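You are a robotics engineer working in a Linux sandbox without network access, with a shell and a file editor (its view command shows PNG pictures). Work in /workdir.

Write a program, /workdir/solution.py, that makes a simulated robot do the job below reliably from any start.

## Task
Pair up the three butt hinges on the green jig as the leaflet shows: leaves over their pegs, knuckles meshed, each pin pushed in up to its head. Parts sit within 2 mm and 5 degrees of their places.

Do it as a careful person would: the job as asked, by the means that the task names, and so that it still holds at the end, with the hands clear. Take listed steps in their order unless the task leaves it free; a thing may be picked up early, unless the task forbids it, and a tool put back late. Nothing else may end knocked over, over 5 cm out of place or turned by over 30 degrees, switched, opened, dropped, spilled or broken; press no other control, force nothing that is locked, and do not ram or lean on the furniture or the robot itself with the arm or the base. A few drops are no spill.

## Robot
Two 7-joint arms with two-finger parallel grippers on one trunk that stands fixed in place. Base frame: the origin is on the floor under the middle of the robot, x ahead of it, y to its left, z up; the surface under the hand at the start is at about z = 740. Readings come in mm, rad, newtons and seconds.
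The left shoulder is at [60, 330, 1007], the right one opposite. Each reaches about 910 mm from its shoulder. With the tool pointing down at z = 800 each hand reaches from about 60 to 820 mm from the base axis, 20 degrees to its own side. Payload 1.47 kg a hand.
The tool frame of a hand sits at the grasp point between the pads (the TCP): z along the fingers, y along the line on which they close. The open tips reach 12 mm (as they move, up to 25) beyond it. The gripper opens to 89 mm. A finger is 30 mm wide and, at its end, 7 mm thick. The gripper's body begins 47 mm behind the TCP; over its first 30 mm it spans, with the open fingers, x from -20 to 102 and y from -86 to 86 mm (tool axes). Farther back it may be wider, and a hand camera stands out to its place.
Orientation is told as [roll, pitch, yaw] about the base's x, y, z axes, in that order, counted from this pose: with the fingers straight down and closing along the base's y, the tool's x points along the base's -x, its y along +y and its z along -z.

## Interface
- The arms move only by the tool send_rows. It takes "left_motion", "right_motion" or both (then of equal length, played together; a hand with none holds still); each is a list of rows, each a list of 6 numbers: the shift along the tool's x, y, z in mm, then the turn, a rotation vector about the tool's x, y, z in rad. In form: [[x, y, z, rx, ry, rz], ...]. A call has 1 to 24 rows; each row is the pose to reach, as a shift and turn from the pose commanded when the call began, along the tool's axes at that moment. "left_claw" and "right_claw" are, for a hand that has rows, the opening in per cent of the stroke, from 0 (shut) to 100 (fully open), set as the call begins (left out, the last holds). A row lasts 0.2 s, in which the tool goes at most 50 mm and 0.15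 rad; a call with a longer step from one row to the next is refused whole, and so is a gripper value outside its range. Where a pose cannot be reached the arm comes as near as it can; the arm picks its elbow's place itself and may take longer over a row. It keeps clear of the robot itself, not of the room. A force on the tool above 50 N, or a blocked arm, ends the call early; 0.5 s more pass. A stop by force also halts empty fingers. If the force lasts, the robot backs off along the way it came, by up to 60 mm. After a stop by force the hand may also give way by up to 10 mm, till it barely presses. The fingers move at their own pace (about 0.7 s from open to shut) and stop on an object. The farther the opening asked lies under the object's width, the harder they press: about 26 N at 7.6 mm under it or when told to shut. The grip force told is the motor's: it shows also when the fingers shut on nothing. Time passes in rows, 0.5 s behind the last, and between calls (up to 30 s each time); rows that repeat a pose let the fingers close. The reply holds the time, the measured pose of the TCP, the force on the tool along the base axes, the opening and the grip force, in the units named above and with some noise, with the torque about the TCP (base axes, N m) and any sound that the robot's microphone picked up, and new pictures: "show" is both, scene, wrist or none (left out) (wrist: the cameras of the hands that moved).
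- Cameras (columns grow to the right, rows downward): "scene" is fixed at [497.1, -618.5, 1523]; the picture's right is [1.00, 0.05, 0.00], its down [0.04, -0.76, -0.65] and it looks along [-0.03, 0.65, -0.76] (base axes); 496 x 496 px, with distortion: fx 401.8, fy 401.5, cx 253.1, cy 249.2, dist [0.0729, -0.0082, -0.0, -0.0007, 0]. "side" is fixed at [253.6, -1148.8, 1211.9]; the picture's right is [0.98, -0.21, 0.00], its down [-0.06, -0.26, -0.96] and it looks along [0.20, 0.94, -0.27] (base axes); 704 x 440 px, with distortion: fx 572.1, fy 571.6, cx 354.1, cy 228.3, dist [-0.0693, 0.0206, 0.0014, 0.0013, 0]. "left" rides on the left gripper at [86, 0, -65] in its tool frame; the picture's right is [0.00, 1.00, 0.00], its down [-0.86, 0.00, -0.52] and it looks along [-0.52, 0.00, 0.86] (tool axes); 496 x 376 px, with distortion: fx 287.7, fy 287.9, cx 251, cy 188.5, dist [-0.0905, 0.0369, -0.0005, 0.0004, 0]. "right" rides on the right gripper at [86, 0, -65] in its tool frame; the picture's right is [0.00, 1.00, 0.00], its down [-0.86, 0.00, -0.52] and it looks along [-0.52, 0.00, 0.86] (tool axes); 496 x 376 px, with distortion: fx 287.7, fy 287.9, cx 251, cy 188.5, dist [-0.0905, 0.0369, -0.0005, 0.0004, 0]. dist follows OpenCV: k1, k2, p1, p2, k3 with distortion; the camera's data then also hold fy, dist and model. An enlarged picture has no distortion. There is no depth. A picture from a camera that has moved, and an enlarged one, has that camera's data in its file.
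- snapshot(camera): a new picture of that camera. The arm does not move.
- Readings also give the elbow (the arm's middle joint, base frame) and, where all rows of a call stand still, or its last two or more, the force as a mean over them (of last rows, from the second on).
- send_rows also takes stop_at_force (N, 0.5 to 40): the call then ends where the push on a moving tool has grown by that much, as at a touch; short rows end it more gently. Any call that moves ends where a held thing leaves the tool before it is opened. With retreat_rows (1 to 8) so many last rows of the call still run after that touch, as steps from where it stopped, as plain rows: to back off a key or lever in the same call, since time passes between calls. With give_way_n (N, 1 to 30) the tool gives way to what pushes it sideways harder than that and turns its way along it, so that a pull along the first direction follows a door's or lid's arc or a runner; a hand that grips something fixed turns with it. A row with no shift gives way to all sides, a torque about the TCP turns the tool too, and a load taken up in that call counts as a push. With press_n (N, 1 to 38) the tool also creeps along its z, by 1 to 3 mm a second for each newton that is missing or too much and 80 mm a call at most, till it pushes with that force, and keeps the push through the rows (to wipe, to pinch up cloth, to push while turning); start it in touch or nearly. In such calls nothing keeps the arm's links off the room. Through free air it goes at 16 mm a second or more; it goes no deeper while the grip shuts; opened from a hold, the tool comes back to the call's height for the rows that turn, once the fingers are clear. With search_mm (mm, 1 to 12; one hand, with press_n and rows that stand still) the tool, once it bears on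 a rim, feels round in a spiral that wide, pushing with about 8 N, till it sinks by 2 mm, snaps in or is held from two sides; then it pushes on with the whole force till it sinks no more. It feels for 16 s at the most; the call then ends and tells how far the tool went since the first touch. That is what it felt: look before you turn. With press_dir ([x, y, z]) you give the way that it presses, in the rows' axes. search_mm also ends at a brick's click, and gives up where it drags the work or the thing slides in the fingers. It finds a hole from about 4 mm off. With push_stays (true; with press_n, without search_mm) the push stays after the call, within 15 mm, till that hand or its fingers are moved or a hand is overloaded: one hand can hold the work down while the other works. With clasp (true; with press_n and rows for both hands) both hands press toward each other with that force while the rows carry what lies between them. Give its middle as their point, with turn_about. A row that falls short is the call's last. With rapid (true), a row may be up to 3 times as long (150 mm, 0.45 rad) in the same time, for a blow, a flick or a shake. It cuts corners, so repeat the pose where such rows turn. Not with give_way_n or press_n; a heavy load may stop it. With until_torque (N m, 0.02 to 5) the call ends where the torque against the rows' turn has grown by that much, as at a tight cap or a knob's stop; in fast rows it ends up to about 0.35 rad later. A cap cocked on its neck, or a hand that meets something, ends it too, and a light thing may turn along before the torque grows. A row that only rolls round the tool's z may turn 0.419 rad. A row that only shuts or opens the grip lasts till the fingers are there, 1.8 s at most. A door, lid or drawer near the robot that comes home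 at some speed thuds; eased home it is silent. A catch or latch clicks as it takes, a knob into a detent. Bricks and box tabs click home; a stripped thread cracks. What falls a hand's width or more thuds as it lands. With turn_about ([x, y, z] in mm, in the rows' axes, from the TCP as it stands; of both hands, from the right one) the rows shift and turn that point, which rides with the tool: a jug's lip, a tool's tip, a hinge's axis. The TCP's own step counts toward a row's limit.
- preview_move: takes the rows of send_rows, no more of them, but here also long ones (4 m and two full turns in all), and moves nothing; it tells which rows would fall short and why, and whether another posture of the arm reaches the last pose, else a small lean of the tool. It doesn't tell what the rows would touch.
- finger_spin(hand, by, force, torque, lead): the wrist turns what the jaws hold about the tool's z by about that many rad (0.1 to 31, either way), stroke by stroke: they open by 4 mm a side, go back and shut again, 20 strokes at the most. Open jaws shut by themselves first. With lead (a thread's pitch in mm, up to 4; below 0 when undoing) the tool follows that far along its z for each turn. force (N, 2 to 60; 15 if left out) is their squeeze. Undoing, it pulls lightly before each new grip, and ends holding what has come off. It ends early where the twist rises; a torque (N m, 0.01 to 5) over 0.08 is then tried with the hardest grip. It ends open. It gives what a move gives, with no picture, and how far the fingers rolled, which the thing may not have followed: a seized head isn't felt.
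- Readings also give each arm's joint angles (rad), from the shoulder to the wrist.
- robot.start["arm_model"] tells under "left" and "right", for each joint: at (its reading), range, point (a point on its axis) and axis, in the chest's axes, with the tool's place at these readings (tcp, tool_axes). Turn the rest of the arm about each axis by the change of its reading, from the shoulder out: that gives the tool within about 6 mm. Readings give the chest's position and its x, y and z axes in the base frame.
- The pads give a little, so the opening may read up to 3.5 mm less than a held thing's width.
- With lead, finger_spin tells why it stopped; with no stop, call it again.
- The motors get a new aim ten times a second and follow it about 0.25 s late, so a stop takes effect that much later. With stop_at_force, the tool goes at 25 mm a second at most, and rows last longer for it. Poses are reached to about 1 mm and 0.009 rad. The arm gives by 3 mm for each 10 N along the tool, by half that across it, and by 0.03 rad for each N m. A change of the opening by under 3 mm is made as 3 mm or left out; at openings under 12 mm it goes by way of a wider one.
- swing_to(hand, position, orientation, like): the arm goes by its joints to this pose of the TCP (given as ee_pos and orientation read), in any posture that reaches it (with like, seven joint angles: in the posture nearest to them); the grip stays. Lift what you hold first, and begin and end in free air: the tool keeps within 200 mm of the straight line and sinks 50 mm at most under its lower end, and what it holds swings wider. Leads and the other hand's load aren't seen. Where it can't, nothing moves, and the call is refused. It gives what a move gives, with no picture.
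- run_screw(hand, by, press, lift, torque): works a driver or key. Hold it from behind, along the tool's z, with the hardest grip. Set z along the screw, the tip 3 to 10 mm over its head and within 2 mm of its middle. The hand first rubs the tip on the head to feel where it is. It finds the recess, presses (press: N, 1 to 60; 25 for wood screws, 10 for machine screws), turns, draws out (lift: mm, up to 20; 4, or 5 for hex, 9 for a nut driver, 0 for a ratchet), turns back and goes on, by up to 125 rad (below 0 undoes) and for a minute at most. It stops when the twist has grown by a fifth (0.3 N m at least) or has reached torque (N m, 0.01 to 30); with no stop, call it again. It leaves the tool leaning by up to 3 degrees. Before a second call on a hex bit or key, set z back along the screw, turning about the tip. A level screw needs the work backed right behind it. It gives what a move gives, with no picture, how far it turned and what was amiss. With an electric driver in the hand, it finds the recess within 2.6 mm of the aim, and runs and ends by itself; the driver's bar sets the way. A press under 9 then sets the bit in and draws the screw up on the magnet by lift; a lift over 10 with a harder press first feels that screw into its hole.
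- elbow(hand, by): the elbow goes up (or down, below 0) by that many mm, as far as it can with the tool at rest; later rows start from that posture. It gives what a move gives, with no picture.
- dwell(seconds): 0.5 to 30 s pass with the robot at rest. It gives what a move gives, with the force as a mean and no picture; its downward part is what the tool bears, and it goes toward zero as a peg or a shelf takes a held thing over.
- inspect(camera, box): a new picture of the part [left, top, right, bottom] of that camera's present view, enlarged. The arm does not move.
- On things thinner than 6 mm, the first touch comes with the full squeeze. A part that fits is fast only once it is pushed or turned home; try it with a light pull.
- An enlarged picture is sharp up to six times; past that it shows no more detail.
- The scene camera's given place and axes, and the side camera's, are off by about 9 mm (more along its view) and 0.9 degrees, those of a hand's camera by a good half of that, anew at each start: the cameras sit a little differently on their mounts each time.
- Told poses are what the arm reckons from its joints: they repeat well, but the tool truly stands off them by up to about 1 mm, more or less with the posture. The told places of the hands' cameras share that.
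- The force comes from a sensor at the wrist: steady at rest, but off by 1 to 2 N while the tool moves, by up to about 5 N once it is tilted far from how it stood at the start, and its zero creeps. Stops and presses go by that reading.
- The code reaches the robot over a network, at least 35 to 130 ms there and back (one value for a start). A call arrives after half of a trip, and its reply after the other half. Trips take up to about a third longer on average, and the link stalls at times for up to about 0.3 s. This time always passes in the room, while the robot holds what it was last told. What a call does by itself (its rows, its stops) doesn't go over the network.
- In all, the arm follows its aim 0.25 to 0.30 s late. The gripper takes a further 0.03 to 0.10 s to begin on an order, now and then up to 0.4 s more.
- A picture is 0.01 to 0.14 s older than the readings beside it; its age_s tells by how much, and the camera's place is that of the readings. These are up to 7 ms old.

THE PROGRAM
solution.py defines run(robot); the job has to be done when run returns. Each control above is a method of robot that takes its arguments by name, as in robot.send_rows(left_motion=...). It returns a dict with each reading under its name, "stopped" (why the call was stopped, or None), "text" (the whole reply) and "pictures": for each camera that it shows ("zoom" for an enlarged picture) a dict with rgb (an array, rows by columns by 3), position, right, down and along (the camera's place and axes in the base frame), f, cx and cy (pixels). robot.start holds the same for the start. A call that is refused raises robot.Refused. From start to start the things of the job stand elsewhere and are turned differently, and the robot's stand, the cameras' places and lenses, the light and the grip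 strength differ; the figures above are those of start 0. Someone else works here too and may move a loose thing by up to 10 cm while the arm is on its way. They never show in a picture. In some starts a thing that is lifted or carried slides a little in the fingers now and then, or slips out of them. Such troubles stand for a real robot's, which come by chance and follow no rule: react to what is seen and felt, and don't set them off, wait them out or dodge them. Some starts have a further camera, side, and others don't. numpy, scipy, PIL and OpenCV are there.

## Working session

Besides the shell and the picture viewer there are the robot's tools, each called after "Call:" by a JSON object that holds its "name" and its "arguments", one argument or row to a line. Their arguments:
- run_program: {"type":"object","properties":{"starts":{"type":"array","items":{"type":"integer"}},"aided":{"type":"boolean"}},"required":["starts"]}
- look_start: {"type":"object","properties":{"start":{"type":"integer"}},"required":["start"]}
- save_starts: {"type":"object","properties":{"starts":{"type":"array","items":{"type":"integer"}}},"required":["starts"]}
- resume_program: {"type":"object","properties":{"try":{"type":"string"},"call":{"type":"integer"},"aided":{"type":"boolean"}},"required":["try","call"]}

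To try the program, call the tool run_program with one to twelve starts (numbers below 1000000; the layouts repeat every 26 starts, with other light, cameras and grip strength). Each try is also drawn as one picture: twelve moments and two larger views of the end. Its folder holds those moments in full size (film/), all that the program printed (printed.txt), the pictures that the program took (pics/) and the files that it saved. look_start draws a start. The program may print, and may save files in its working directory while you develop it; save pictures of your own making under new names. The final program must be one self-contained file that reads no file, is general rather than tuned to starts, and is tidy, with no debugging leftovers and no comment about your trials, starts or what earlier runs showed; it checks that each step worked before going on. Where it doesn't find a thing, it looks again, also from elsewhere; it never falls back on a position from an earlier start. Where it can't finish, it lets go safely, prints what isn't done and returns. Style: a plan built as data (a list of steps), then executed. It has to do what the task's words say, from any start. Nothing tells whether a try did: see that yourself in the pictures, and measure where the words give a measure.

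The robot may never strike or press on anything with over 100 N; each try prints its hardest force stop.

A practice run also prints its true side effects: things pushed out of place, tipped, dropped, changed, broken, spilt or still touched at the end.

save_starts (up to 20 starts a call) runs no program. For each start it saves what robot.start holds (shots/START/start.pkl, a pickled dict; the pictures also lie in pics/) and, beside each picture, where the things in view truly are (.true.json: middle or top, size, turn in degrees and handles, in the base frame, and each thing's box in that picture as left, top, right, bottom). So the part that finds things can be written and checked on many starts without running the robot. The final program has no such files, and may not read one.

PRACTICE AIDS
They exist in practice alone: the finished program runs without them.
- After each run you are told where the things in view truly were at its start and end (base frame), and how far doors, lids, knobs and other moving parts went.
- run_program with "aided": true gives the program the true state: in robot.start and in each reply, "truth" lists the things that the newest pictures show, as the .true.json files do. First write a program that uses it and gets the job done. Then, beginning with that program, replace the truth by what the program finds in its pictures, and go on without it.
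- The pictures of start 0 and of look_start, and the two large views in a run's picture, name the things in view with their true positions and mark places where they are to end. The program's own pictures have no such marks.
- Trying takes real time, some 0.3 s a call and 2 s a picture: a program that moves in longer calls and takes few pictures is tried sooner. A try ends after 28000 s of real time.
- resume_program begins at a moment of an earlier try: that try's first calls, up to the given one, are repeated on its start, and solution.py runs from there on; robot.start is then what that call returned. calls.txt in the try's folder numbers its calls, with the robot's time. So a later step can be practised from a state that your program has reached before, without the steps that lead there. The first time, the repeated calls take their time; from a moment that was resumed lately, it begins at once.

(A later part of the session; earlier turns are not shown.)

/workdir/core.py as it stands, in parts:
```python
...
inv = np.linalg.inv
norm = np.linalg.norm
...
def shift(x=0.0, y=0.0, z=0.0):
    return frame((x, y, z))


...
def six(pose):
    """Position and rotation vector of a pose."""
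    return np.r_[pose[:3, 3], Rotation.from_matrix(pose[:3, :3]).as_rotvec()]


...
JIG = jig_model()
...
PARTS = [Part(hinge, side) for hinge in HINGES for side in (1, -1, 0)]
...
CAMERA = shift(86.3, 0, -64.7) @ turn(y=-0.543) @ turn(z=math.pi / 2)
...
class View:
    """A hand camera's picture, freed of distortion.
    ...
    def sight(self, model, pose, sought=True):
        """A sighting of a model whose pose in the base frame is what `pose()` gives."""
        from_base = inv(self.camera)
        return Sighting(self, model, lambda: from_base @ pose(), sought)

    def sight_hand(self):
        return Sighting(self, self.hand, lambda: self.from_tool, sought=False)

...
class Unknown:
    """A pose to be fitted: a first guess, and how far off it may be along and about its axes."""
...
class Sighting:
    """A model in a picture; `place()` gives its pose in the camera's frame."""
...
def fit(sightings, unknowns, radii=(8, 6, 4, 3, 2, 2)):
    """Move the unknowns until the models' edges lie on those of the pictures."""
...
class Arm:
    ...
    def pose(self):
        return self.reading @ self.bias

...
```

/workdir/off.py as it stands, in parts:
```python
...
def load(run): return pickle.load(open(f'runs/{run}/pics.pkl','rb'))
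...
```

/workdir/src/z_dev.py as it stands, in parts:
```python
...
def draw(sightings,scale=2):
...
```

Call:
{"name": "run_program", "arguments": {
  "starts": [62,81,83,84,85,86,87,88,89,90,104,105],
  "aided": true
}}

```text
start 62: the program ran to its end; ended at 880 s after 550 calls; force stops 0; side effects: none; picture: runs/052_start62/film.png
truly, at the start (base frame, mm): steel three-knuckle leaf middle [481.0, 74.0, 768.0], turned 109.0 degrees; steel two-knuckle leaf middle [485.0, -192.0, 768.0], turned -100.0 degrees; steel button-head pin middle [662.0, -246.0, 765.0], turned -85.0 degrees; brass three-knuckle leaf middle [435.0, 211.0, 768.0], turned 109.0 degrees; brass two-knuckle leaf middle [472.0, -263.0, 768.0], turned -100.0 degrees; brass button-head pin middle [660.0, -297.0, 765.0], turned -85.0 degrees; black three-knuckle leaf middle [458.0, 142.0, 768.0], turned 109.0 degrees; black two-knuckle leaf middle [499.0, -121.0, 768.0], turned -100.0 degrees; black button-head pin middle [658.0, -347.0, 765.0], turned -85.0 degrees; parts board middle [458.0, 142.0, 751.0], turned -71.0 degrees; parts board middle [485.0, -192.0, 751.0], turned -100.0 degrees
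truly, at the end (base frame, mm): steel three-knuckle leaf middle [664.0, 104.0, 780.0], turned 90.0 degrees; steel two-knuckle leaf middle [664.0, 72.0, 780.0], turned -90.0 degrees; steel button-head pin middle [647.0, 102.0, 780.0], turned -80.0 degrees; brass three-knuckle leaf middle [435.0, 211.0, 768.0], turned 109.0 degrees; brass two-knuckle leaf middle [472.0, -263.0, 768.0], turned -100.0 degrees; brass button-head pin middle [660.0, -297.0, 765.0], turned -85.0 degrees; black three-knuckle leaf middle [458.0, 142.0, 768.0], turned 109.0 degrees; black two-knuckle leaf middle [499.0, -121.0, 768.0], turned -100.0 degrees; black button-head pin middle [658.0, -347.0, 765.0], turned -85.0 degrees; parts board middle [485.0, -192.0, 751.0], turned -100.0 degrees; parts board middle [458.0, 142.0, 751.0], turned -71.0 degrees; grooved roller middle [529.0, -550.0, 748.0], turned -90.0 degrees; pin cradle middle [658.0, -296.0, 752.0], turned -85.0 degrees; grooved roller middle [514.0, -625.0, 748.0], turned -90.0 degrees; grooved roller middle [599.0, -595.0, 748.0], turned -90.0 degrees
Could not push the steel pin in up to its head: it is not in the knuckles.
Could not push the steel pin in up to its head: it is not to be seen.
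Could not push the steel pin in up to its head: it is not to be seen.
Could not push the steel pin in up to its head: it is not to be seen.
Could not push the steel pin in up to its head: it is not to be seen.
Could not push the steel pin in up to its head: it is not to be seen.
Could not push the steel pin in up to its head: it is not to be seen.
Could not push the steel pin in up to its head: it is not to be seen.
Not done: push the steel pin in up to its head; lay the brass three-knuckle leaf over its pegs; lay the brass two-knuckle leaf over its pegs; push the brass pin in up to its head; lay the black three-knuckle leaf over its pegs; lay the black two-knuckle leaf over its pegs; push the black pin in up to its head; inspect the steel hinge; inspect the brass hinge

start 81: the program ran to its end; ended at 794 s after 505 calls; force stops 0; side effects: none; picture: runs/052_start81/film.png
truly, at the start (base frame, mm): steel three-knuckle leaf middle [472.0, 322.0, 768.0], turned 53.0 degrees; steel two-knuckle leaf middle [422.0, -161.0, 768.0], turned -107.0 degrees; steel button-head pin middle [701.0, -157.0, 765.0], turned -84.0 degrees; brass three-knuckle leaf middle [559.0, 437.0, 768.0], turned 53.0 degrees; brass two-knuckle leaf middle [402.0, -230.0, 768.0], turned -107.0 degrees; brass button-head pin middle [701.0, -208.0, 765.0], turned -84.0 degrees; black three-knuckle leaf middle [515.0, 380.0, 768.0], turned 53.0 degrees; black two-knuckle leaf middle [443.0, -92.0, 768.0], turned -107.0 degrees; black button-head pin middle [700.0, -258.0, 765.0], turned -84.0 degrees; pin cradle middle [699.0, -207.0, 752.0], turned -84.0 degrees; grooved roller middle [529.0, -450.0, 748.0], turned -90.0 degrees; parts board middle [422.0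, -161.0, 751.0], turned -107.0 degrees; grooved roller middle [599.0, -495.0, 748.0], turned -90.0 degrees; black slide block middle [689.0, -505.0, 754.0], turned -90.0 degrees; grooved roller middle [514.0, -525.0, 748.0], turned -90.0 degrees; grooved roller middle [604.0, -575.0, 748.0], turned -90.0 degrees
truly, at the end (base frame, mm): steel three-knuckle leaf middle [664.0, 204.0, 780.0], turned 90.0 degrees; steel two-knuckle leaf middle [664.0, 172.0, 780.0], turned -90.0 degrees; steel button-head pin middle [658.0, 188.0, 780.0], turned -90.0 degrees; brass three-knuckle leaf middle [658.0, 105.0, 780.0], turned 90.0 degrees; brass two-knuckle leaf middle [658.0, 76.0, 780.0], turned -90.0 degrees; brass button-head pin middle [651.0, 90.0, 780.0], turned -90.0 degrees; black three-knuckle leaf middle [652.0, 5.0, 780.0], turned 90.0 degrees; black two-knuckle leaf middle [652.0, -21.0, 780.0], turned -90.0 degrees; black button-head pin middle [645.0, -8.0, 780.0], turned 90.0 degrees; parts board middle [422.0, -161.0, 751.0], turned -107.0 degrees; parts board middle [515.0, 380.0, 751.0], turned -127.0 degrees; grooved roller middle [529.0, -450.0, 748.0], turned -90.0 degrees; grooved roller middle [514.0, -525.0, 748.0], turned -90.0 degrees; pin cradle middle [699.0, -208.0, 752.0], turned -84.0 degrees; grooved roller middle [599.0, -495.0, 748.0], turned -90.0 degrees
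Could not lay the black three-knuckle leaf over its pegs: it slipped out of the fingers.
Could not lay the black three-knuckle leaf over its pegs: it slipped out of the fingers.
Could not lay the black three-knuckle leaf over its pegs: it slipped out of the fingers.
Could not push the black pin in up to its head: it slipped out of the fingers.
All three hinges are paired up.

start 83: the program ran to its end; ended at 531 s after 339 calls; force stops 0; side effects: none; picture: runs/052_start83/film.png
truly, at the start (base frame, mm): steel three-knuckle leaf middle [700.0, 321.0, 768.0], turned 70.0 degrees; steel two-knuckle leaf middle [600.0, -262.0, 768.0], turned -66.0 degrees; steel button-head pin middle [754.0, -176.0, 765.0], turned -90.0 degrees; brass three-knuckle leaf middle [749.0, 457.0, 768.0], turned 70.0 degrees; brass two-knuckle leaf middle [630.0, -328.0, 768.0], turned -66.0 degrees; brass button-head pin middle [749.0, -226.0, 765.0], turned -90.0 degrees; black three-knuckle leaf middle [724.0, 389.0, 768.0], turned 70.0 degrees; black two-knuckle leaf middle [571.0, -197.0, 768.0], turned -66.0 degrees; black button-head pin middle [743.0, -276.0, 765.0], turned -90.0 degrees; grooved roller middle [614.0, -575.0, 748.0], turned -90.0 degrees; grooved roller middle [619.0, -650.0, 748.0], turned -90.0 degrees; brass wire guide middle [609.0, -735.0, 756.0], turned -90.0 degrees; grooved roller middle [629.0, -500.0, 748.0], turned -90.0 degrees
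truly, at the end (base frame, mm): steel three-knuckle leaf middle [764.0, 154.0, 780.0], turned 90.0 degrees; steel two-knuckle leaf middle [764.0, 122.0, 780.0], turned -90.0 degrees; steel button-head pin middle [757.0, 138.0, 780.0], turned -90.0 degrees; brass three-knuckle leaf middle [758.0, 55.0, 780.0], turned 90.0 degrees; brass two-knuckle leaf middle [758.0, 25.0, 780.0], turned -90.0 degrees; brass button-head pin middle [751.0, 40.0, 780.0], turned -90.0 degrees; black three-knuckle leaf middle [752.0, -45.0, 780.0], turned 90.0 degrees; black two-knuckle leaf middle [752.0, -71.0, 780.0], turned -90.0 degrees; black button-head pin middle [745.0, -58.0, 780.0], turned -90.0 degrees; parts board middle [600.0, -262.0, 751.0], turned -66.0 degrees; grooved roller middle [629.0, -500.0, 748.0], turned -90.0 degrees
All three hinges are paired up.

start 84: the program ran to its end; ended at 516 s after 343 calls; force stops 0; side effects: none; picture: runs/052_start84/film.png
truly, at the start (base frame, mm): steel three-knuckle leaf middle [699.0, 252.0, 768.0], turned 93.0 degrees; steel two-knuckle leaf middle [505.0, -233.0, 768.0], turned -81.0 degrees; steel button-head pin middle [675.0, -241.0, 765.0], turned -80.0 degrees; brass three-knuckle leaf middle [691.0, 396.0, 768.0], turned 93.0 degrees; brass two-knuckle leaf middle [516.0, -305.0, 768.0], turned -81.0 degrees; brass button-head pin middle [678.0, -292.0, 765.0], turned -80.0 degrees; black three-knuckle leaf middle [695.0, 324.0, 768.0], turned 93.0 degrees; black two-knuckle leaf middle [495.0, -162.0, 768.0], turned -81.0 degrees; black button-head pin middle [682.0, -342.0, 765.0], turned -80.0 degrees; parts board middle [505.0, -233.0, 751.0], turned -81.0 degrees; pin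 cradle middle [676.0, -292.0, 752.0], turned -80.0 degrees; grooved roller middle [579.0, -550.0, 748.0], turned -90.0 degrees; grooved roller middle [649.0, -595.0, 748.0], turned -90.0 degrees; grooved roller middle [564.0, -625.0, 748.0], turned -90.0 degrees; parts board middle [695.0, 324.0, 751.0], turned -87.0 degrees
truly, at the end (base frame, mm): steel three-knuckle leaf middle [714.0, 104.0, 780.0], turned 90.0 degrees; steel two-knuckle leaf middle [714.0, 72.0, 780.0], turned -90.0 degrees; steel button-head pin middle [708.0, 88.0, 780.0], turned -90.0 degrees; brass three-knuckle leaf middle [708.0, 5.0, 780.0], turned 90.0 degrees; brass two-knuckle leaf middle [708.0, -25.0, 780.0], turned -90.0 degrees; brass button-head pin middle [701.0, -10.0, 780.0], turned -90.0 degrees; black three-knuckle leaf middle [702.0, -95.0, 780.0], turned 90.0 degrees; black two-knuckle leaf middle [702.0, -121.0, 780.0], turned -90.0 degrees; black button-head pin middle [695.0, -108.0, 780.0], turned -90.0 degrees; parts board middle [505.0, -233.0, 751.0], turned -81.0 degrees; grooved roller middle [579.0, -550.0, 748.0], turned -90.0 degrees; pin cradle middle [676.0, -292.0, 752.0], turned -80.0 degrees; parts board middle [695.0, 324.0, 751.0], turned -87.0 degrees; grooved roller middle [564.0, -625.0, 748.0], turned -90.0 degrees
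All three hinges are paired up.

start 85: the program ran to its end; ended at 566 s after 369 calls; force stops 0; side effects: none; picture: runs/052_start85/film.png
truly, at the start (base frame, mm): steel three-knuckle leaf middle [580.0, 228.0, 768.0], turned 124.0 degrees; steel two-knuckle leaf middle [586.0, -152.0, 768.0], turned -95.0 degrees; steel button-head pin middle [737.0, -145.0, 765.0], turned -80.0 degrees; brass three-knuckle leaf middle [499.0, 347.0, 768.0], turned 124.0 degrees; brass two-knuckle leaf middle [580.0, -224.0, 768.0], turned -95.0 degrees; brass button-head pin middle [739.0, -195.0, 765.0], turned -80.0 degrees; black three-knuckle leaf middle [540.0, 288.0, 768.0], turned 124.0 degrees; black two-knuckle leaf middle [592.0, -80.0, 768.0], turned -95.0 degrees; black button-head pin middle [742.0, -245.0, 765.0], turned -80.0 degrees; parts board middle [540.0, 288.0, 751.0], turned -56.0 degrees; brass wire guide middle [559.0, -685.0, 756.0], turned -90.0 degrees; grooved roller middle [569.0, -600.0, 748.0], turned -90.0 degrees; grooved roller middle [564.0, -525.0, 748.0], turned -90.0 degrees; brass wire guide middle [559.0, -780.0, 756.0], turned -90.0 degrees; grooved roller middle [579.0, -450.0, 748.0], turned -90.0 degrees; grooved roller middle [654.0, -575.0, 748.0], turned -90.0 degrees
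truly, at the end (base frame, mm): steel three-knuckle leaf middle [714.0, 204.0, 780.0], turned 90.0 degrees; steel two-knuckle leaf middle [714.0, 172.0, 780.0], turned -90.0 degrees; steel button-head pin middle [707.0, 188.0, 780.0], turned -90.0 degrees; brass three-knuckle leaf middle [708.0, 105.0, 780.0], turned 90.0 degrees; brass two-knuckle leaf middle [708.0, 75.0, 780.0], turned -90.0 degrees; brass button-head pin middle [701.0, 90.0, 780.0], turned -90.0 degrees; black three-knuckle leaf middle [702.0, 5.0, 780.0], turned 90.0 degrees; black two-knuckle leaf middle [702.0, -21.0, 780.0], turned -90.0 degrees; black button-head pin middle [695.0, -8.0, 780.0], turned -90.0 degrees; parts board middle [540.0, 288.0, 751.0], turned -56.0 degrees; parts board middle [586.0, -152.0, 751.0], turned -95.0 degrees; grooved roller middle [579.0, -450.0, 748.0], turned -90.0 degrees; grooved roller middle [564.0, -525.0, 748.0], turned -90.0 degrees
Could not push the black pin in up to its head: it slipped out of the fingers.
All three hinges are paired up.

start 86: the program ran to its end; ended at 508 s after 336 calls; force stops 0; side effects: none; picture: runs/052_start86/film.png
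truly, at the start (base frame, mm): steel three-knuckle leaf middle [697.0, 195.0, 768.0], turned 90.0 degrees; steel two-knuckle leaf middle [577.0, -351.0, 768.0], turned -75.0 degrees; steel button-head pin middle [734.0, -266.0, 765.0], turned -83.0 degrees; brass three-knuckle leaf middle [696.0, 339.0, 768.0], turned 90.0 degrees; brass two-knuckle leaf middle [596.0, -421.0, 768.0], turned -75.0 degrees; brass button-head pin middle [734.0, -317.0, 765.0], turned -83.0 degrees; black three-knuckle leaf middle [696.0, 267.0, 768.0], turned 90.0 degrees; black two-knuckle leaf middle [558.0, -282.0, 768.0], turned -75.0 degrees; black button-head pin middle [735.0, -367.0, 765.0], turned -83.0 degrees; parts board middle [577.0, -351.0, 751.0], turned -75.0 degrees
truly, at the end (base frame, mm): steel three-knuckle leaf middle [714.0, 54.0, 780.0], turned 90.0 degrees; steel two-knuckle leaf middle [714.0, 22.0, 780.0], turned -90.0 degrees; steel button-head pin middle [708.0, 38.0, 780.0], turned -90.0 degrees; brass three-knuckle leaf middle [708.0, -45.0, 780.0], turned 90.0 degrees; brass two-knuckle leaf middle [708.0, -74.0, 780.0], turned -90.0 degrees; brass button-head pin middle [701.0, -60.0, 780.0], turned -90.0 degrees; black three-knuckle leaf middle [702.0, -145.0, 780.0], turned 90.0 degrees; black two-knuckle leaf middle [702.0, -171.0, 780.0], turned -90.0 degrees; black button-head pin middle [695.0, -158.0, 780.0], turned -90.0 degrees; parts board middle [577.0, -351.0, 751.0], turned -75.0 degrees; grooved roller middle [579.0, -600.0, 748.0], turned -90.0 degrees; parts board middle [696.0, 267.0, 751.0], turned -90.0 degrees; grooved roller middle [564.0, -675.0, 748.0], turned -90.0 degrees
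All three hinges are paired up.

start 87: the program ran to its end; ended at 531 s after 340 calls; force stops 0; side effects: none; picture: runs/052_start87/film.png
truly, at the start (base frame, mm): steel three-knuckle leaf middle [607.0, 228.0, 768.0], turned 113.0 degrees; steel two-knuckle leaf middle [573.0, -202.0, 768.0], turned -122.0 degrees; steel button-head pin middle [744.0, -193.0, 765.0], turned -84.0 degrees; brass three-knuckle leaf middle [550.0, 360.0, 768.0], turned 113.0 degrees; brass two-knuckle leaf middle [535.0, -262.0, 768.0], turned -122.0 degrees; brass button-head pin middle [743.0, -243.0, 765.0], turned -84.0 degrees; black three-knuckle leaf middle [578.0, 294.0, 768.0], turned 113.0 degrees; black two-knuckle leaf middle [612.0, -141.0, 768.0], turned -122.0 degrees; black button-head pin middle [742.0, -293.0, 765.0], turned -84.0 degrees; parts board middle [578.0, 294.0, 751.0], turned -67.0 degrees; grooved roller middle [564.0, -575.0, 748.0], turned -90.0 degrees; grooved roller middle [569.0, -650.0, 748.0], turned -90.0 degrees; brass wire guide middle [559.0, -735.0, 756.0], turned -90.0 degrees; grooved roller middle [579.0, -500.0, 748.0], turned -90.0 degrees; grooved roller middle [654.0, -625.0, 748.0], turned -90.0 degrees; grooved roller middle [649.0, -545.0, 748.0], turned -90.0 degrees
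truly, at the end (base frame, mm): steel three-knuckle leaf middle [714.0, 154.0, 780.0], turned 90.0 degrees; steel two-knuckle leaf middle [714.0, 122.0, 780.0], turned -90.0 degrees; steel button-head pin middle [707.0, 138.0, 780.0], turned -90.0 degrees; brass three-knuckle leaf middle [708.0, 54.0, 780.0], turned 90.0 degrees; brass two-knuckle leaf middle [708.0, 25.0, 780.0], turned -90.0 degrees; brass button-head pin middle [702.0, 40.0, 780.0], turned -90.0 degrees; black three-knuckle leaf middle [702.0, -45.0, 780.0], turned 91.0 degrees; black two-knuckle leaf middle [702.0, -71.0, 780.0], turned -90.0 degrees; black button-head pin middle [696.0, -58.0, 780.0], turned -90.0 degrees; parts board middle [578.0, 294.0, 751.0], turned -67.0 degrees; parts board middle [573.0, -202.0, 751.0], turned -122.0 degrees; grooved roller middle [579.0, -500.0, 748.0], turned -90.0 degrees; grooved roller middle [564.0, -575.0, 748.0], turned -90.0 degrees
All three hinges are paired up.

start 88: the program ran to its end; ended at 520 s after 333 calls; force stops 0; side effects: none; picture: runs/052_start88/film.png
truly, at the start (base frame, mm): steel three-knuckle leaf middle [481.0, 74.0, 768.0], turned 109.0 degrees; steel two-knuckle leaf middle [485.0, -192.0, 768.0], turned -100.0 degrees; steel button-head pin middle [662.0, -246.0, 765.0], turned -85.0 degrees; brass three-knuckle leaf middle [435.0, 211.0, 768.0], turned 109.0 degrees; brass two-knuckle leaf middle [472.0, -263.0, 768.0], turned -100.0 degrees; brass button-head pin middle [660.0, -297.0, 765.0], turned -85.0 degrees; black three-knuckle leaf middle [458.0, 142.0, 768.0], turned 109.0 degrees; black two-knuckle leaf middle [499.0, -121.0, 768.0], turned -100.0 degrees; black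 button-head pin middle [658.0, -347.0, 765.0], turned -85.0 degrees; parts board middle [458.0, 142.0, 751.0], turned -71.0 degrees; parts board middle [485.0, -192.0, 751.0], turned -100.0 degrees
truly, at the end (base frame, mm): steel three-knuckle leaf middle [664.0, 104.0, 780.0], turned 90.0 degrees; steel two-knuckle leaf middle [664.0, 72.0, 780.0], turned -90.0 degrees; steel button-head pin middle [657.0, 88.0, 780.0], turned -90.0 degrees; brass three-knuckle leaf middle [658.0, 4.0, 780.0], turned 90.0 degrees; brass two-knuckle leaf middle [658.0, -25.0, 780.0], turned -90.0 degrees; brass button-head pin middle [652.0, -10.0, 780.0], turned -90.0 degrees; black three-knuckle leaf middle [652.0, -95.0, 780.0], turned 90.0 degrees; black two-knuckle leaf middle [652.0, -121.0, 780.0], turned -90.0 degrees; black button-head pin middle [645.0, -108.0, 780.0], turned -90.0 degrees; parts board middle [485.0, -192.0, 751.0], turned -100.0 degrees; parts board middle [458.0, 142.0, 751.0], turned -71.0 degrees; grooved roller middle [529.0, -550.0, 748.0], turned -90.0 degrees; pin cradle middle [658.0, -296.0, 752.0], turned -85.0 degrees; grooved roller middle [514.0, -625.0, 748.0], turned -90.0 degrees; grooved roller middle [599.0, -595.0, 748.0], turned -90.0 degrees
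All three hinges are paired up.

start 89: the program ran to its end; ended at 568 s after 358 calls; force stops 0; side effects: none; picture: runs/052_start89/film.png
truly, at the start (base frame, mm): steel three-knuckle leaf middle [407.0, 110.0, 768.0], turned 67.0 degrees; steel two-knuckle leaf middle [415.0, -235.0, 768.0], turned -108.0 degrees; steel button-head pin middle [630.0, -226.0, 765.0], turned -97.0 degrees; brass three-knuckle leaf middle [464.0, 242.0, 768.0], turned 67.0 degrees; brass two-knuckle leaf middle [393.0, -303.0, 768.0], turned -108.0 degrees; brass button-head pin middle [617.0, -275.0, 765.0], turned -97.0 degrees; black three-knuckle leaf middle [435.0, 176.0, 768.0], turned 67.0 degrees; black two-knuckle leaf middle [437.0, -166.0, 768.0], turned -108.0 degrees; black button-head pin middle [605.0, -324.0, 765.0], turned -97.0 degrees; parts board middle [415.0, -235.0, 751.0], turned -108.0 degrees; parts board middle [435.0, 176.0, 751.0], turned -113.0 degrees; pin cradle middle [615.0, -275.0, 752.0], turned -97.0 degrees; grooved roller middle [529.0, -550.0, 748.0], turned -90.0 degrees
truly, at the end (base frame, mm): steel three-knuckle leaf middle [664.0, 104.0, 780.0], turned 90.0 degrees; steel two-knuckle leaf middle [664.0, 72.0, 780.0], turned -90.0 degrees; steel button-head pin middle [657.0, 88.0, 780.0], turned -90.0 degrees; brass three-knuckle leaf middle [658.0, 5.0, 780.0], turned 90.0 degrees; brass two-knuckle leaf middle [658.0, -25.0, 780.0], turned -90.0 degrees; brass button-head pin middle [651.0, -10.0, 780.0], turned -90.0 degrees; black three-knuckle leaf middle [652.0, -95.0, 780.0], turned 91.0 degrees; black two-knuckle leaf middle [652.0, -121.0, 780.0], turned -90.0 degrees; black button-head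 pin middle [646.0, -108.0, 780.0], turned -90.0 degrees; parts board middle [415.0, -235.0, 751.0], turned -108.0 degrees; parts board middle [435.0, 176.0, 751.0], turned -113.0 degrees; pin cradle middle [615.0, -275.0, 752.0], turned -97.0 degrees; grooved roller middle [529.0, -550.0, 748.0], turned -90.0 degrees; grooved roller middle [514.0, -625.0, 748.0], turned -90.0 degrees; grooved roller middle [599.0, -595.0, 748.0], turned -90.0 degrees
Could not lay the steel three-knuckle leaf over its pegs: it slipped out of the fingers.
All three hinges are paired up.

start 90: the program ran to its end; ended at 531 s after 336 calls; force stops 0; side effects: none; picture: runs/052_start90/film.png
truly, at the start (base frame, mm): steel three-knuckle leaf middle [582.0, 285.0, 768.0], turned 107.0 degrees; steel two-knuckle leaf middle [506.0, -105.0, 768.0], turned -92.0 degrees; steel button-head pin middle [636.0, -131.0, 765.0], turned -65.0 degrees; brass three-knuckle leaf middle [540.0, 423.0, 768.0], turned 107.0 degrees; brass two-knuckle leaf middle [504.0, -177.0, 768.0], turned -92.0 degrees; brass button-head pin middle [652.0, -179.0, 765.0], turned -65.0 degrees; black three-knuckle leaf middle [561.0, 354.0, 768.0], turned 107.0 degrees; black two-knuckle leaf middle [508.0, -33.0, 768.0], turned -92.0 degrees; black button-head pin middle [668.0, -227.0, 765.0], turned -65.0 degrees; parts board middle [506.0, -105.0, 751.0], turned -92.0 degrees; pin cradle middle [650.0, -179.0, 752.0], turned -65.0 degrees; grooved roller middle [529.0, -450.0, 748.0], turned -90.0 degrees; parts board middle [561.0, 354.0, 751.0], turned -73.0 degrees; grooved roller middle [599.0, -495.0, 748.0], turned -90.0 degrees; grooved roller middle [514.0, -525.0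, 748.0], turned -90.0 degrees; black slide block middle [689.0, -505.0, 754.0], turned -90.0 degrees
truly, at the end (base frame, mm): steel three-knuckle leaf middle [664.0, 204.0, 780.0], turned 90.0 degrees; steel two-knuckle leaf middle [664.0, 172.0, 780.0], turned -90.0 degrees; steel button-head pin middle [657.0, 188.0, 780.0], turned -90.0 degrees; brass three-knuckle leaf middle [658.0, 105.0, 780.0], turned 90.0 degrees; brass two-knuckle leaf middle [658.0, 75.0, 780.0], turned -91.0 degrees; brass button-head pin middle [651.0, 90.0, 780.0], turned -90.0 degrees; black three-knuckle leaf middle [652.0, 5.0, 780.0], turned 90.0 degrees; black two-knuckle leaf middle [652.0, -21.0, 780.0], turned -90.0 degrees; black button-head pin middle [645.0, -8.0, 780.0], turned -90.0 degrees; parts board middle [561.0, 354.0, 751.0], turned -73.0 degrees; parts board middle [506.0, -105.0, 751.0], turned -92.0 degrees; grooved roller middle [529.0, -450.0, 748.0], turned -90.0 degrees; pin cradle middle [650.0, -179.0, 752.0], turned -65.0 degrees; grooved roller middle [514.0, -525.0, 748.0], turned -90.0 degrees; grooved roller middle [599.0, -495.0, 748.0], turned -90.0 degrees
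All three hinges are paired up.

start 104: the program ran to its end; ended at 508 s after 336 calls; force stops 0; side effects: none; picture: runs/052_start104/film.png
truly, at the start (base frame, mm): steel three-knuckle leaf middle [378.0, 135.0, 768.0], turned 61.0 degrees; steel two-knuckle leaf middle [466.0, -189.0, 768.0], turned -123.0 degrees; steel button-head pin middle [690.0, -162.0, 765.0], turned -94.0 degrees; brass three-knuckle leaf middle [448.0, 260.0, 768.0], turned 61.0 degrees; brass two-knuckle leaf middle [426.0, -249.0, 768.0], turned -123.0 degrees; brass button-head pin middle [681.0, -212.0, 765.0], turned -94.0 degrees; black three-knuckle leaf middle [413.0, 198.0, 768.0], turned 61.0 degrees; black two-knuckle leaf middle [505.0, -129.0, 768.0], turned -123.0 degrees; black button-head pin middle [671.0, -261.0, 765.0], turned -94.0 degrees; parts board middle [466.0, -189.0, 751.0], turned -123.0 degrees; grooved roller middle [529.0, -500.0, 748.0], turned -90.0 degrees; pin cradle middle [678.0, -211.0, 752.0], turned -94.0 degrees; parts board middle [413.0, 198.0, 751.0], turned -119.0 degrees; grooved roller middle [599.0, -545.0, 748.0], turned -90.0 degrees; grooved roller middle [514.0, -575.0, 748.0], turned -90.0 degrees; black slide block middle [689.0, -555.0, 754.0], turned -90.0 degrees
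truly, at the end (base frame, mm): steel three-knuckle leaf middle [664.0, 154.0, 780.0], turned 90.0 degrees; steel two-knuckle leaf middle [664.0, 122.0, 780.0], turned -90.0 degrees; steel button-head pin middle [658.0, 138.0, 780.0], turned -90.0 degrees; brass three-knuckle leaf middle [658.0, 55.0, 780.0], turned 90.0 degrees; brass two-knuckle leaf middle [658.0, 25.0, 780.0], turned -90.0 degrees; brass button-head pin middle [651.0, 40.0, 780.0], turned -90.0 degrees; black three-knuckle leaf middle [652.0, -45.0, 780.0], turned 91.0 degrees; black two-knuckle leaf middle [652.0, -71.0, 780.0], turned -90.0 degrees; black button-head pin middle [646.0, -58.0, 780.0], turned -89.0 degrees; parts board middle [466.0, -189.0, 751.0], turned -123.0 degrees; parts board middle [413.0, 198.0, 751.0], turned -119.0 degrees; grooved roller middle [529.0, -500.0, 748.0], turned -90.0 degrees; pin cradle middle [678.0, -211.0, 752.0], turned -94.0 degrees; grooved roller middle [514.0, -575.0, 748.0], turned -90.0 degrees; grooved roller middle [599.0, -545.0, 748.0], turned -90.0 degrees
All three hinges are paired up.

start 105: the program ran to its end; ended at 596 s after 385 calls; force stops 0; side effects: none; picture: runs/052_start105/film.png
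truly, at the start (base frame, mm): steel three-knuckle leaf middle [543.0, 152.0, 768.0], turned 82.0 degrees; steel two-knuckle leaf middle [578.0, -256.0, 768.0], turned -123.0 degrees; steel button-head pin middle [745.0, -251.0, 765.0], turned -90.0 degrees; brass three-knuckle leaf middle [564.0, 294.0, 768.0], turned 82.0 degrees; brass two-knuckle leaf middle [539.0, -317.0, 768.0], turned -123.0 degrees; brass button-head pin middle [739.0, -301.0, 765.0], turned -90.0 degrees; black three-knuckle leaf middle [554.0, 223.0, 768.0], turned 82.0 degrees; black two-knuckle leaf middle [617.0, -196.0, 768.0], turned -123.0 degrees; black button-head pin middle [733.0, -351.0, 765.0], turned -90.0 degrees; parts board middle [578.0, -256.0, 751.0], turned -123.0 degrees; parts board middle [554.0, 223.0, 751.0], turned -98.0 degrees
truly, at the end (base frame, mm): steel three-knuckle leaf middle [714.0, 104.0, 780.0], turned 90.0 degrees; steel two-knuckle leaf middle [714.0, 72.0, 780.0], turned -90.0 degrees; steel button-head pin middle [708.0, 88.0, 780.0], turned -90.0 degrees; brass three-knuckle leaf middle [708.0, 5.0, 780.0], turned 90.0 degrees; brass two-knuckle leaf middle [708.0, -25.0, 780.0], turned -90.0 degrees; brass button-head pin middle [701.0, -10.0, 780.0], turned -90.0 degrees; black three-knuckle leaf middle [702.0, -95.0, 780.0], turned 90.0 degrees; black two-knuckle leaf middle [702.0, -121.0, 780.0], turned -90.0 degrees; black button-head pin middle [695.0, -108.0, 780.0], turned 90.0 degrees; parts board middle [554.0, 223.0, 751.0], turned -98.0 degrees; parts board middle [578.0, -256.0, 751.0], turned -123.0 degrees; grooved roller middle [579.0, -550.0, 748.0], turned -90.0 degrees; grooved roller middle [564.0, -625.0, 748.0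], turned -90.0 degrees
Could not lay the brass three-knuckle leaf over its pegs: it slipped out of the fingers.
Could not push the black pin in up to its head: it slipped out of the fingers.
All three hinges are paired up.
```

```bash
cd /workdir && grep -A70 "== push the steel pin" runs/052_start62/dev.txt | grep -v "CROSS" | cut -c1-230 | head -60
```

```text
== push the steel pin in up to its head call 88 t 149.1
   f39 recognise [0.5 1.0 1.1|-0 -2 -7] (621 -250 766 h5 p0 r0) sup 0.79/1.0 0.95/1.0
  RECOG c95 steel pin q 0.91 v2 (621 -250 766 h5 p0 r-0) truth-est [-1.5  0.7 -1.3] yaw 0 tilt 11
  GRIP right fitting_grip yaw 0.08 lean 0.75 roll -0.00 width 13 spare 10 ease 1.00
   f41 grasp [-0.4 -0.1 -0.2|0 1 -1]  sup 0.81/1.0
   c100 grasp r [ 603.5 -251.2  785.9] err [0.1 0.4 0.4|1 4 4] F [0.1, 0.4, -0.8] gap 23.0  
   c101 gap 12.9 F [0.2, 0.3, -0.9] 
   f46 measure_load [-0.1 0.1 0.2|1 -2 -0] [-0.5 -0.1 -0.1|0 -10 -1]  sup 0.91/0.4 0.76/0.4 0.74/0.4 0.74/0.9
  HELD c107 [-0.5 -0.1 -0.1|10 -10 -1] sups 75 73 69 truth-est [-0.5  0.4 -1.8] yaw 0 tilt 12 
   f51 measure_load [0.1 0.2 0.1|1 -1 0] [-0.8 -0.1 0.4|-0 -1 0] [0.8 0.4 -6.5|-0 19 -6]  sup 0.90/0.3 0.85/0.3 0.93/0.2 0.22/0.8 0.09/0.7 0.09/0.7 0.82/1.0 1.00/1.0
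  HELD c110 [0.8 0.4 -6.5|1 19 -6] sups 90 87 90 truth-est [-1.7  0.2  5.9] yaw 0 tilt 12 SLID
   f56 measure_load [-0.2 -0.1 -0.1|0 -1 -1] [-0.8 -0.2 0.1|1 -0 -1] [0.0 -0.0 -0.3|0 -5 -0]  sup 0.89/0.3 0.80/0.3 0.91/0.3 0.24/0.8 0.09/0.7 0.08/0.7 0.80/1.0 1.00/1.0
  HELD c113 [0.0 -0.0 -0.3|3 -5 -0] sups 90 88 89 truth-est [-1.6  0.2  6.5] yaw -0 tilt 11 
   c114 enter_pin r [506.8  87.5 807.6] err [0.1 -0.9 -0.0|-1 1 4] F [0.1, 0.4, -1.0] gap 12.9  
   c116 enter_pin r [588.   88.4 808.4] err [0.3 0.1 0.3|3 8 -7] F [0.2, 0.5, -0.6] gap 12.9  
   c118 gap 24.2 F [0.3, 0.4, -0.7] 
   f58 seat_offset [0.3 -0.1 -0.0|5 2 9]  sup 0.87/0.9
  SEAT c123 steel three-knuckle leaf [0.3 -0.1 -0.0|5 2 9] truth-est [-1.3  0.3 -0.6] yaw 0 tilt 0
   f60 seat_offset [-0.2 0.3 -0.2|-15 6 -2]  sup 0.91/0.9
  SEAT c123 steel two-knuckle leaf [-0.2 0.3 -0.2|-15 6 -2] truth-est [-1.5  0.4 -0.8] yaw 0 tilt 0
  SEAT c123 steel pin False truth-est [-11.4  14.3  -0.6] yaw 10 tilt 11
SETBACK c123 push the steel pin in up to its head : Setback it is not in the knuckles 
== push the steel pin in up to its head call 123 t 203.2
   f63 seat_offset [0.4 -0.0 -0.2|13 -7 8]  sup 0.87/0.9
  SEAT c127 steel three-knuckle leaf [0.4 -0.0 -0.2|13 -7 8] truth-est [-1.4  0.4 -0.2] yaw 0 tilt 0
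   f65 seat_offset [-0.3 0.3 -0.3|-8 3 -1]  sup 0.89/0.8
  SEAT c127 steel two-knuckle leaf [-0.3 0.3 -0.3|-8 3 -1] truth-est [-1.6  0.6 -0.5] yaw 0 tilt 0
  SEAT c127 steel pin False truth-est [-11.5  14.4  -0.3] yaw 10 tilt 11
  RECOG c134 steel pin q 0.00 v2 False 
  RECOG c144 steel pin q 0.00 v2 False 
  RECOG c150 steel pin q 0.00 v2 False 
SETBACK c180 push the steel pin in up to its head : Setback it is not to be seen 
== push the steel pin in up to its head call 180 t 286.0
   f68 seat_offset [0.3 -0.0 -0.1|5 -3 10]  sup 0.85/0.9
  SEAT c183 steel three-knuckle leaf [0.3 -0.0 -0.1|5 -3 10] truth-est [-1.4  0.3 -0.2] yaw 0 tilt 0
   f70 seat_offset [-0.1 0.2 -0.3|-10 6 -2]  sup 0.89/0.9
  SEAT c183 steel two-knuckle leaf [-0.1 0.2 -0.3|-10 6 -2] truth-est [-1.4  0.4 -0.5] yaw 0 tilt 0
  SEAT c183 steel pin False truth-est [-11.4  14.3  -0.3] yaw 10 tilt 11
  RECOG c190 steel pin q 0.00 v2 False 
  RECOG c200 steel pin q 0.00 v2 False 
  RECOG c206 steel pin q 0.00 v2 False 
SETBACK c236 push the steel pin in up to its head : Setback it is not to be seen 
== push the steel pin in up to its head call 236 t 372.2
   f73 seat_offset [0.3 -0.0 -0.1|11 -4 11]  sup 0.89/0.9
  SEAT c239 steel three-knuckle leaf [0.3 -0.0 -0.1|11 -4 11] truth-est [-1.5  0.4 -0.3] yaw 0 tilt 0
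   f75 seat_offset [-0.2 0.3 -0.2|-8 5 -1]  sup 0.90/0.9
  SEAT c239 steel two-knuckle leaf [-0.2 0.3 -0.2|-8 5 -1] truth-est [-1.6  0.6 -0.7] yaw 0 tilt 0
  SEAT c239 steel pin False truth-est [-11.5  14.4  -0.5] yaw 10 tilt 11
  RECOG c246 steel pin q 0.00 v2 False 
  RECOG c256 steel pin q 0.00 v2 False 
  RECOG c268 steel pin q 0.00 v2 False 
  RECOG c275 steel pin q 0.00 v2 False 
SETBACK c301 push the steel pin in up to its head : Setback it is not to be seen 
== push the steel pin in up to its head call 301 t 473.4
   f78 seat_offset [0.3 0.1 -0.2|17 -3 10]  sup 0.92/0.9
  SEAT c304 steel three-knuckle leaf [0.3 0.1 -0.2|17 -3 10] truth-est [-1.3  0.2 -0.2] yaw 0 tilt 0
   f80 seat_offset [-0.2 0.2 -0.2|3 -3 -0]  sup 0.88/0.8
  SEAT c304 steel two-knuckle leaf [-0.2 0.2 -0.2|3 -3 -0] truth-est [-1.3  0.3 -0.6] yaw 0 tilt 0
  SEAT c304 steel pin False truth-est [-11.2  14.2  -0.4] yaw 10 tilt 11
  RECOG c311 steel pin q 0.00 v2 False 
```

```bash
cd /workdir && cat > t36.py <<'E'
import pickle,sys,glob,numpy as np,cv2
from core import *
from t32 import fmt
# helper pictures: the backdrop shots
S=[]
for d in sorted(glob.glob('runs/049*')+glob.glob('runs/05[0-2]*')):
    P=pickle.load(open(d+'/pics.pkl','rb'))
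    for p in P:
        if p['who']=='enter_pin' and 'dist' not in p['pic'] or p['who']=='enter_pin' and not np.any(p['pic'].get('dist',0)):
            S.append(dict(p,run=d,truth=None))
print(len(S)); pickle.dump(S,open('helper.pkl','wb'))
E
python t36.py; cat > t37.py <<'E'
import pickle,sys,glob,numpy as np,cv2,time
from core import *
def fmt(v): return '['+' '.join(f'{x:4.1f}' for x in v[:3])+'|'+' '.join(f'{1000*x:3.0f}' for x in v[3:])+']'
S=pickle.load(open('helper.pkl','rb')); R=[]
for p in S[int(sys.argv[1])::2]:
    v=View(p['pic'],p['gap'],p['mount'])
    def go(g,sp,radii):
        jig=Unknown(g,*sp); seen=[v.sight(JIG,lambda:jig.pose)]+[v.sight(PARTS[i].model,lambda i=i:jig.pose@PARTS[i].seat) for i in p['seated']]
        fit(seen+[v.sight_hand()],[jig],radii); return seen[0].support,six(inv(p['jig'])@jig.pose),seen[0].shown
    a=go(p['jig'],((1.5,1.5,1),(.002,.002,.005)),(8,6,4,3,2,2))
    t=time.time()
    B=[go(p['jig']@shift(x,0,z),((3,2,3),(.002,.002,.005)),(8,6,4,3,2,2)) for x,z in product((0,-5,5),repeat=2)]
    b=max(B,key=itemgetter(0)); t=time.time()-t
    R.append((a[0],b[0],*b[1][:3],sum(x[0]>b[0]-.05 for x in B),max([x[0] for x in B if norm((x[1]-b[1])[:3])>2.5],default=0)))
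    if a[0]<b[0]-.08 or b[0]<.6 or norm(b[1][:3])>3.5: print(p['run'],p['call'],f'{a[0]:.2f}',fmt(a[1]),f'{b[0]:.2f} {b[2]:.1f}',fmt(b[1]),R[-1][-2:])
print(np.percentile(R,[0,5,50,95,100],axis=0).round(2),t)
E
export OMP_NUM_THREADS=1 OPENBLAS_NUM_THREADS=1; python t37.py 0 & python t37.py 1; wait
```

```text
95
runs/052_start62 106 0.23 [-0.7 -0.5 -0.3|  0   0  -1] 0.77 0.8 [-4.7  3.5 -2.9|  1  -1   1] (np.int64(1), np.float64(0.4318759833231039))
[[ 0.23  0.71 -4.7  -1.61 -2.88  1.    0.33]
 [ 0.75  0.75 -1.13 -0.88 -0.96  1.    0.4 ]
 [ 0.83  0.83 -0.07 -0.04  0.06  1.    0.48]
 [ 0.89  0.89  0.65  0.93  0.96  2.    0.61]
 [ 0.92  0.92  0.97  3.47  1.36  2.    0.64]] 3.2026636600494385
runs/052_start87 302 0.48 [-0.7 -1.3 -1.0| -1   0  -4] 0.50 0.2 [-0.6 -1.5 -1.2| -2  -0  -4] (np.int64(1), np.float64(0.43325890941816025))
[[ 0.48  0.5  -1.36 -1.56 -1.21  1.    0.37]
 [ 0.75  0.75 -1.09 -1.2  -0.81  1.    0.41]
 [ 0.83  0.83 -0.07 -0.13 -0.05  1.    0.49]
 [ 0.89  0.89  0.67  0.66  0.94  2.    0.6 ]
 [ 0.92  0.92  0.83  1.12  1.03  2.    0.63]] 2.4017045497894287
```

```bash
cd /workdir && grep "RECOG\|HELD\|SEAT" runs/052_start62/dev.txt | head -4 | cut -c1-140; cat > t38.py <<'E'
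import pickle,numpy as np,cv2,dbg
from core import *
def fmt(v): return '['+' '.join(f'{x:4.1f}' for x in v[:3])+'|'+' '.join(f'{1000*x:3.0f}' for x in v[3:])+']'
S=pickle.load(open('helper.pkl','rb')); ims=[]
for run,call,off in (('runs/052_start62',106,(-4.7,3.5,-2.9)),('runs/052_start87',302,(-.6,-1.5,-1.2))):
    p=[p for p in S if p['run']==run and p['call']==call][0]
    v=View(p['pic'],p['gap'],p['mount']); j=p['jig']@shift(*off)
    print(v.size,v.camera[:3,3],v.camera[:3,2],p['jig'][:3,3])
    seen=[v.sight(JIG,lambda:j)]+[v.sight(PARTS[i].model,lambda i=i:j@PARTS[i].seat) for i in p['seated']]
    ims.append(cv2.resize(dbg.draw(seen,1)[0],None,fx=.7,fy=.7,interpolation=cv2.INTER_AREA))
cv2.imwrite('v/t38.png',np.hstack(ims))
P=pickle.load(open('runs/052_start62/pics.pkl','rb'))
ps=[p for p in P if p['side']>0 and p['who']=='calibrate']+[p for p in S if p['run']=='runs/052_start62'][:1]
views=[View(p['pic'],p['gap'],np.eye(4)) for p in ps]; M=ps[-1]['mount']; J=ps[-1]['jig']
for sp in (.012,.05):
  for sl in ((.6,.002),(.3,.0005)):
    mount,jig=Unknown(M,5,sp),Unknown(J,(15,15,.5),(.001,.001,.05))
    slips=[Unknown(np.eye(4),*sl) for _ in views]
    jigs=[Sighting(v,JIG,lambda v=v,s=s: inv(v.told@s.pose@mount.pose)@jig.pose) for v,s in zip(views,slips)]
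    hands=[Sighting(v,v.hand,lambda: inv(CAMERA@mount.pose),v is not views[0],3) for v in views[:3]]
    fit(jigs+hands,[mount,jig]+slips,(30,25,20,16,12,8,6,4,3,2,2))
    print(fmt(six(mount.pose)),jig.pose[:3,3].round(1),[fmt(s.offset) for s in slips],[round(float(s.support),2) for s in jigs+hands[1:]])
E
python t38.py; grep -n "enter_pin\|inspect\|swing" runs/052_start62/calls.txt | sed -n 1,1p
```

```text
  RECOG c42 steel three-knuckle leaf q 0.80 v2 (491 58 762 h18 p0 r0) truth-est [-5.   0.9  0.2] yaw 1 tilt 0
  HELD c52 [-0.1 -0.5 -0.9|3 9 -3] sups 73 44 43 truth-est [-5.4  1.1  1.7] yaw 0 tilt 0 
  HELD c54 [-0.0 -0.0 -0.1|2 1 -0] sups 69 38 41 truth-est [-5.3  1.1  1.9] yaw -0 tilt 1 
  SEAT c61 steel three-knuckle leaf [-0.2 0.2 0.3|26 3 0] truth-est [-5.3  1.4  0.9] yaw 0 tilt 0
(496, 375) [584.192 295.828 999.194] [-0.014 -0.717 -0.697] [618.808 -11.283 739.547]
(496, 375) [633.594 154.773 990.038] [-0.005 -0.711 -0.704] [665.382  41.097 739.377]
[-5.4  6.1  0.6|-13 -10  -8] [618.2 -12.3 739.3] ['[ 0.3  0.5  0.8|  0   0   0]', '[ 1.7  0.8  0.1|  0  -0   1]', '[-1.4  0.7  0.2|  1  -2  -0]', '[ 0.2  0.8 -1.7| -5   3  -1]'] [0.85, 0.84, 0.89, 0.45, 0.64, 0.6]
[-5.2  6.1 -0.0|-19 -10  -6] [616.5 -11.9 739.7] ['[-0.0  0.2  0.3|  0  -0  -0]', '[ 0.7  0.7  0.2| -0   0   0]', '[-1.0  0.3 -0.0|  0  -0  -0]', '[ 0.2  0.5 -0.3| -0   0  -0]'] [0.84, 0.84, 0.88, 0.49, 0.57, 0.63]
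[-5.4  6.1  0.5|-13  -9  -8] [618.1 -12.3 739.3] ['[ 0.3  0.5  0.8|  0  -0   0]', '[ 1.7  0.8  0.2|  0  -0   1]', '[-1.4  0.6  0.2|  1  -2  -0]', '[ 0.2  0.8 -1.7| -5   3  -1]'] [0.85, 0.84, 0.89, 0.44, 0.64, 0.6]
[-5.2  6.1 -0.0|-19 -10  -6] [616.5 -11.9 739.7] ['[-0.0  0.2  0.3|  0  -0  -0]', '[ 0.7  0.7  0.2| -0   0   0]', '[-1.0  0.3 -0.0|  0  -0  -0]', '[ 0.2  0.5 -0.3| -0   0  -0]'] [0.84, 0.84, 0.88, 0.49, 0.58, 0.64]
1:1 4.1 s swing_to
```

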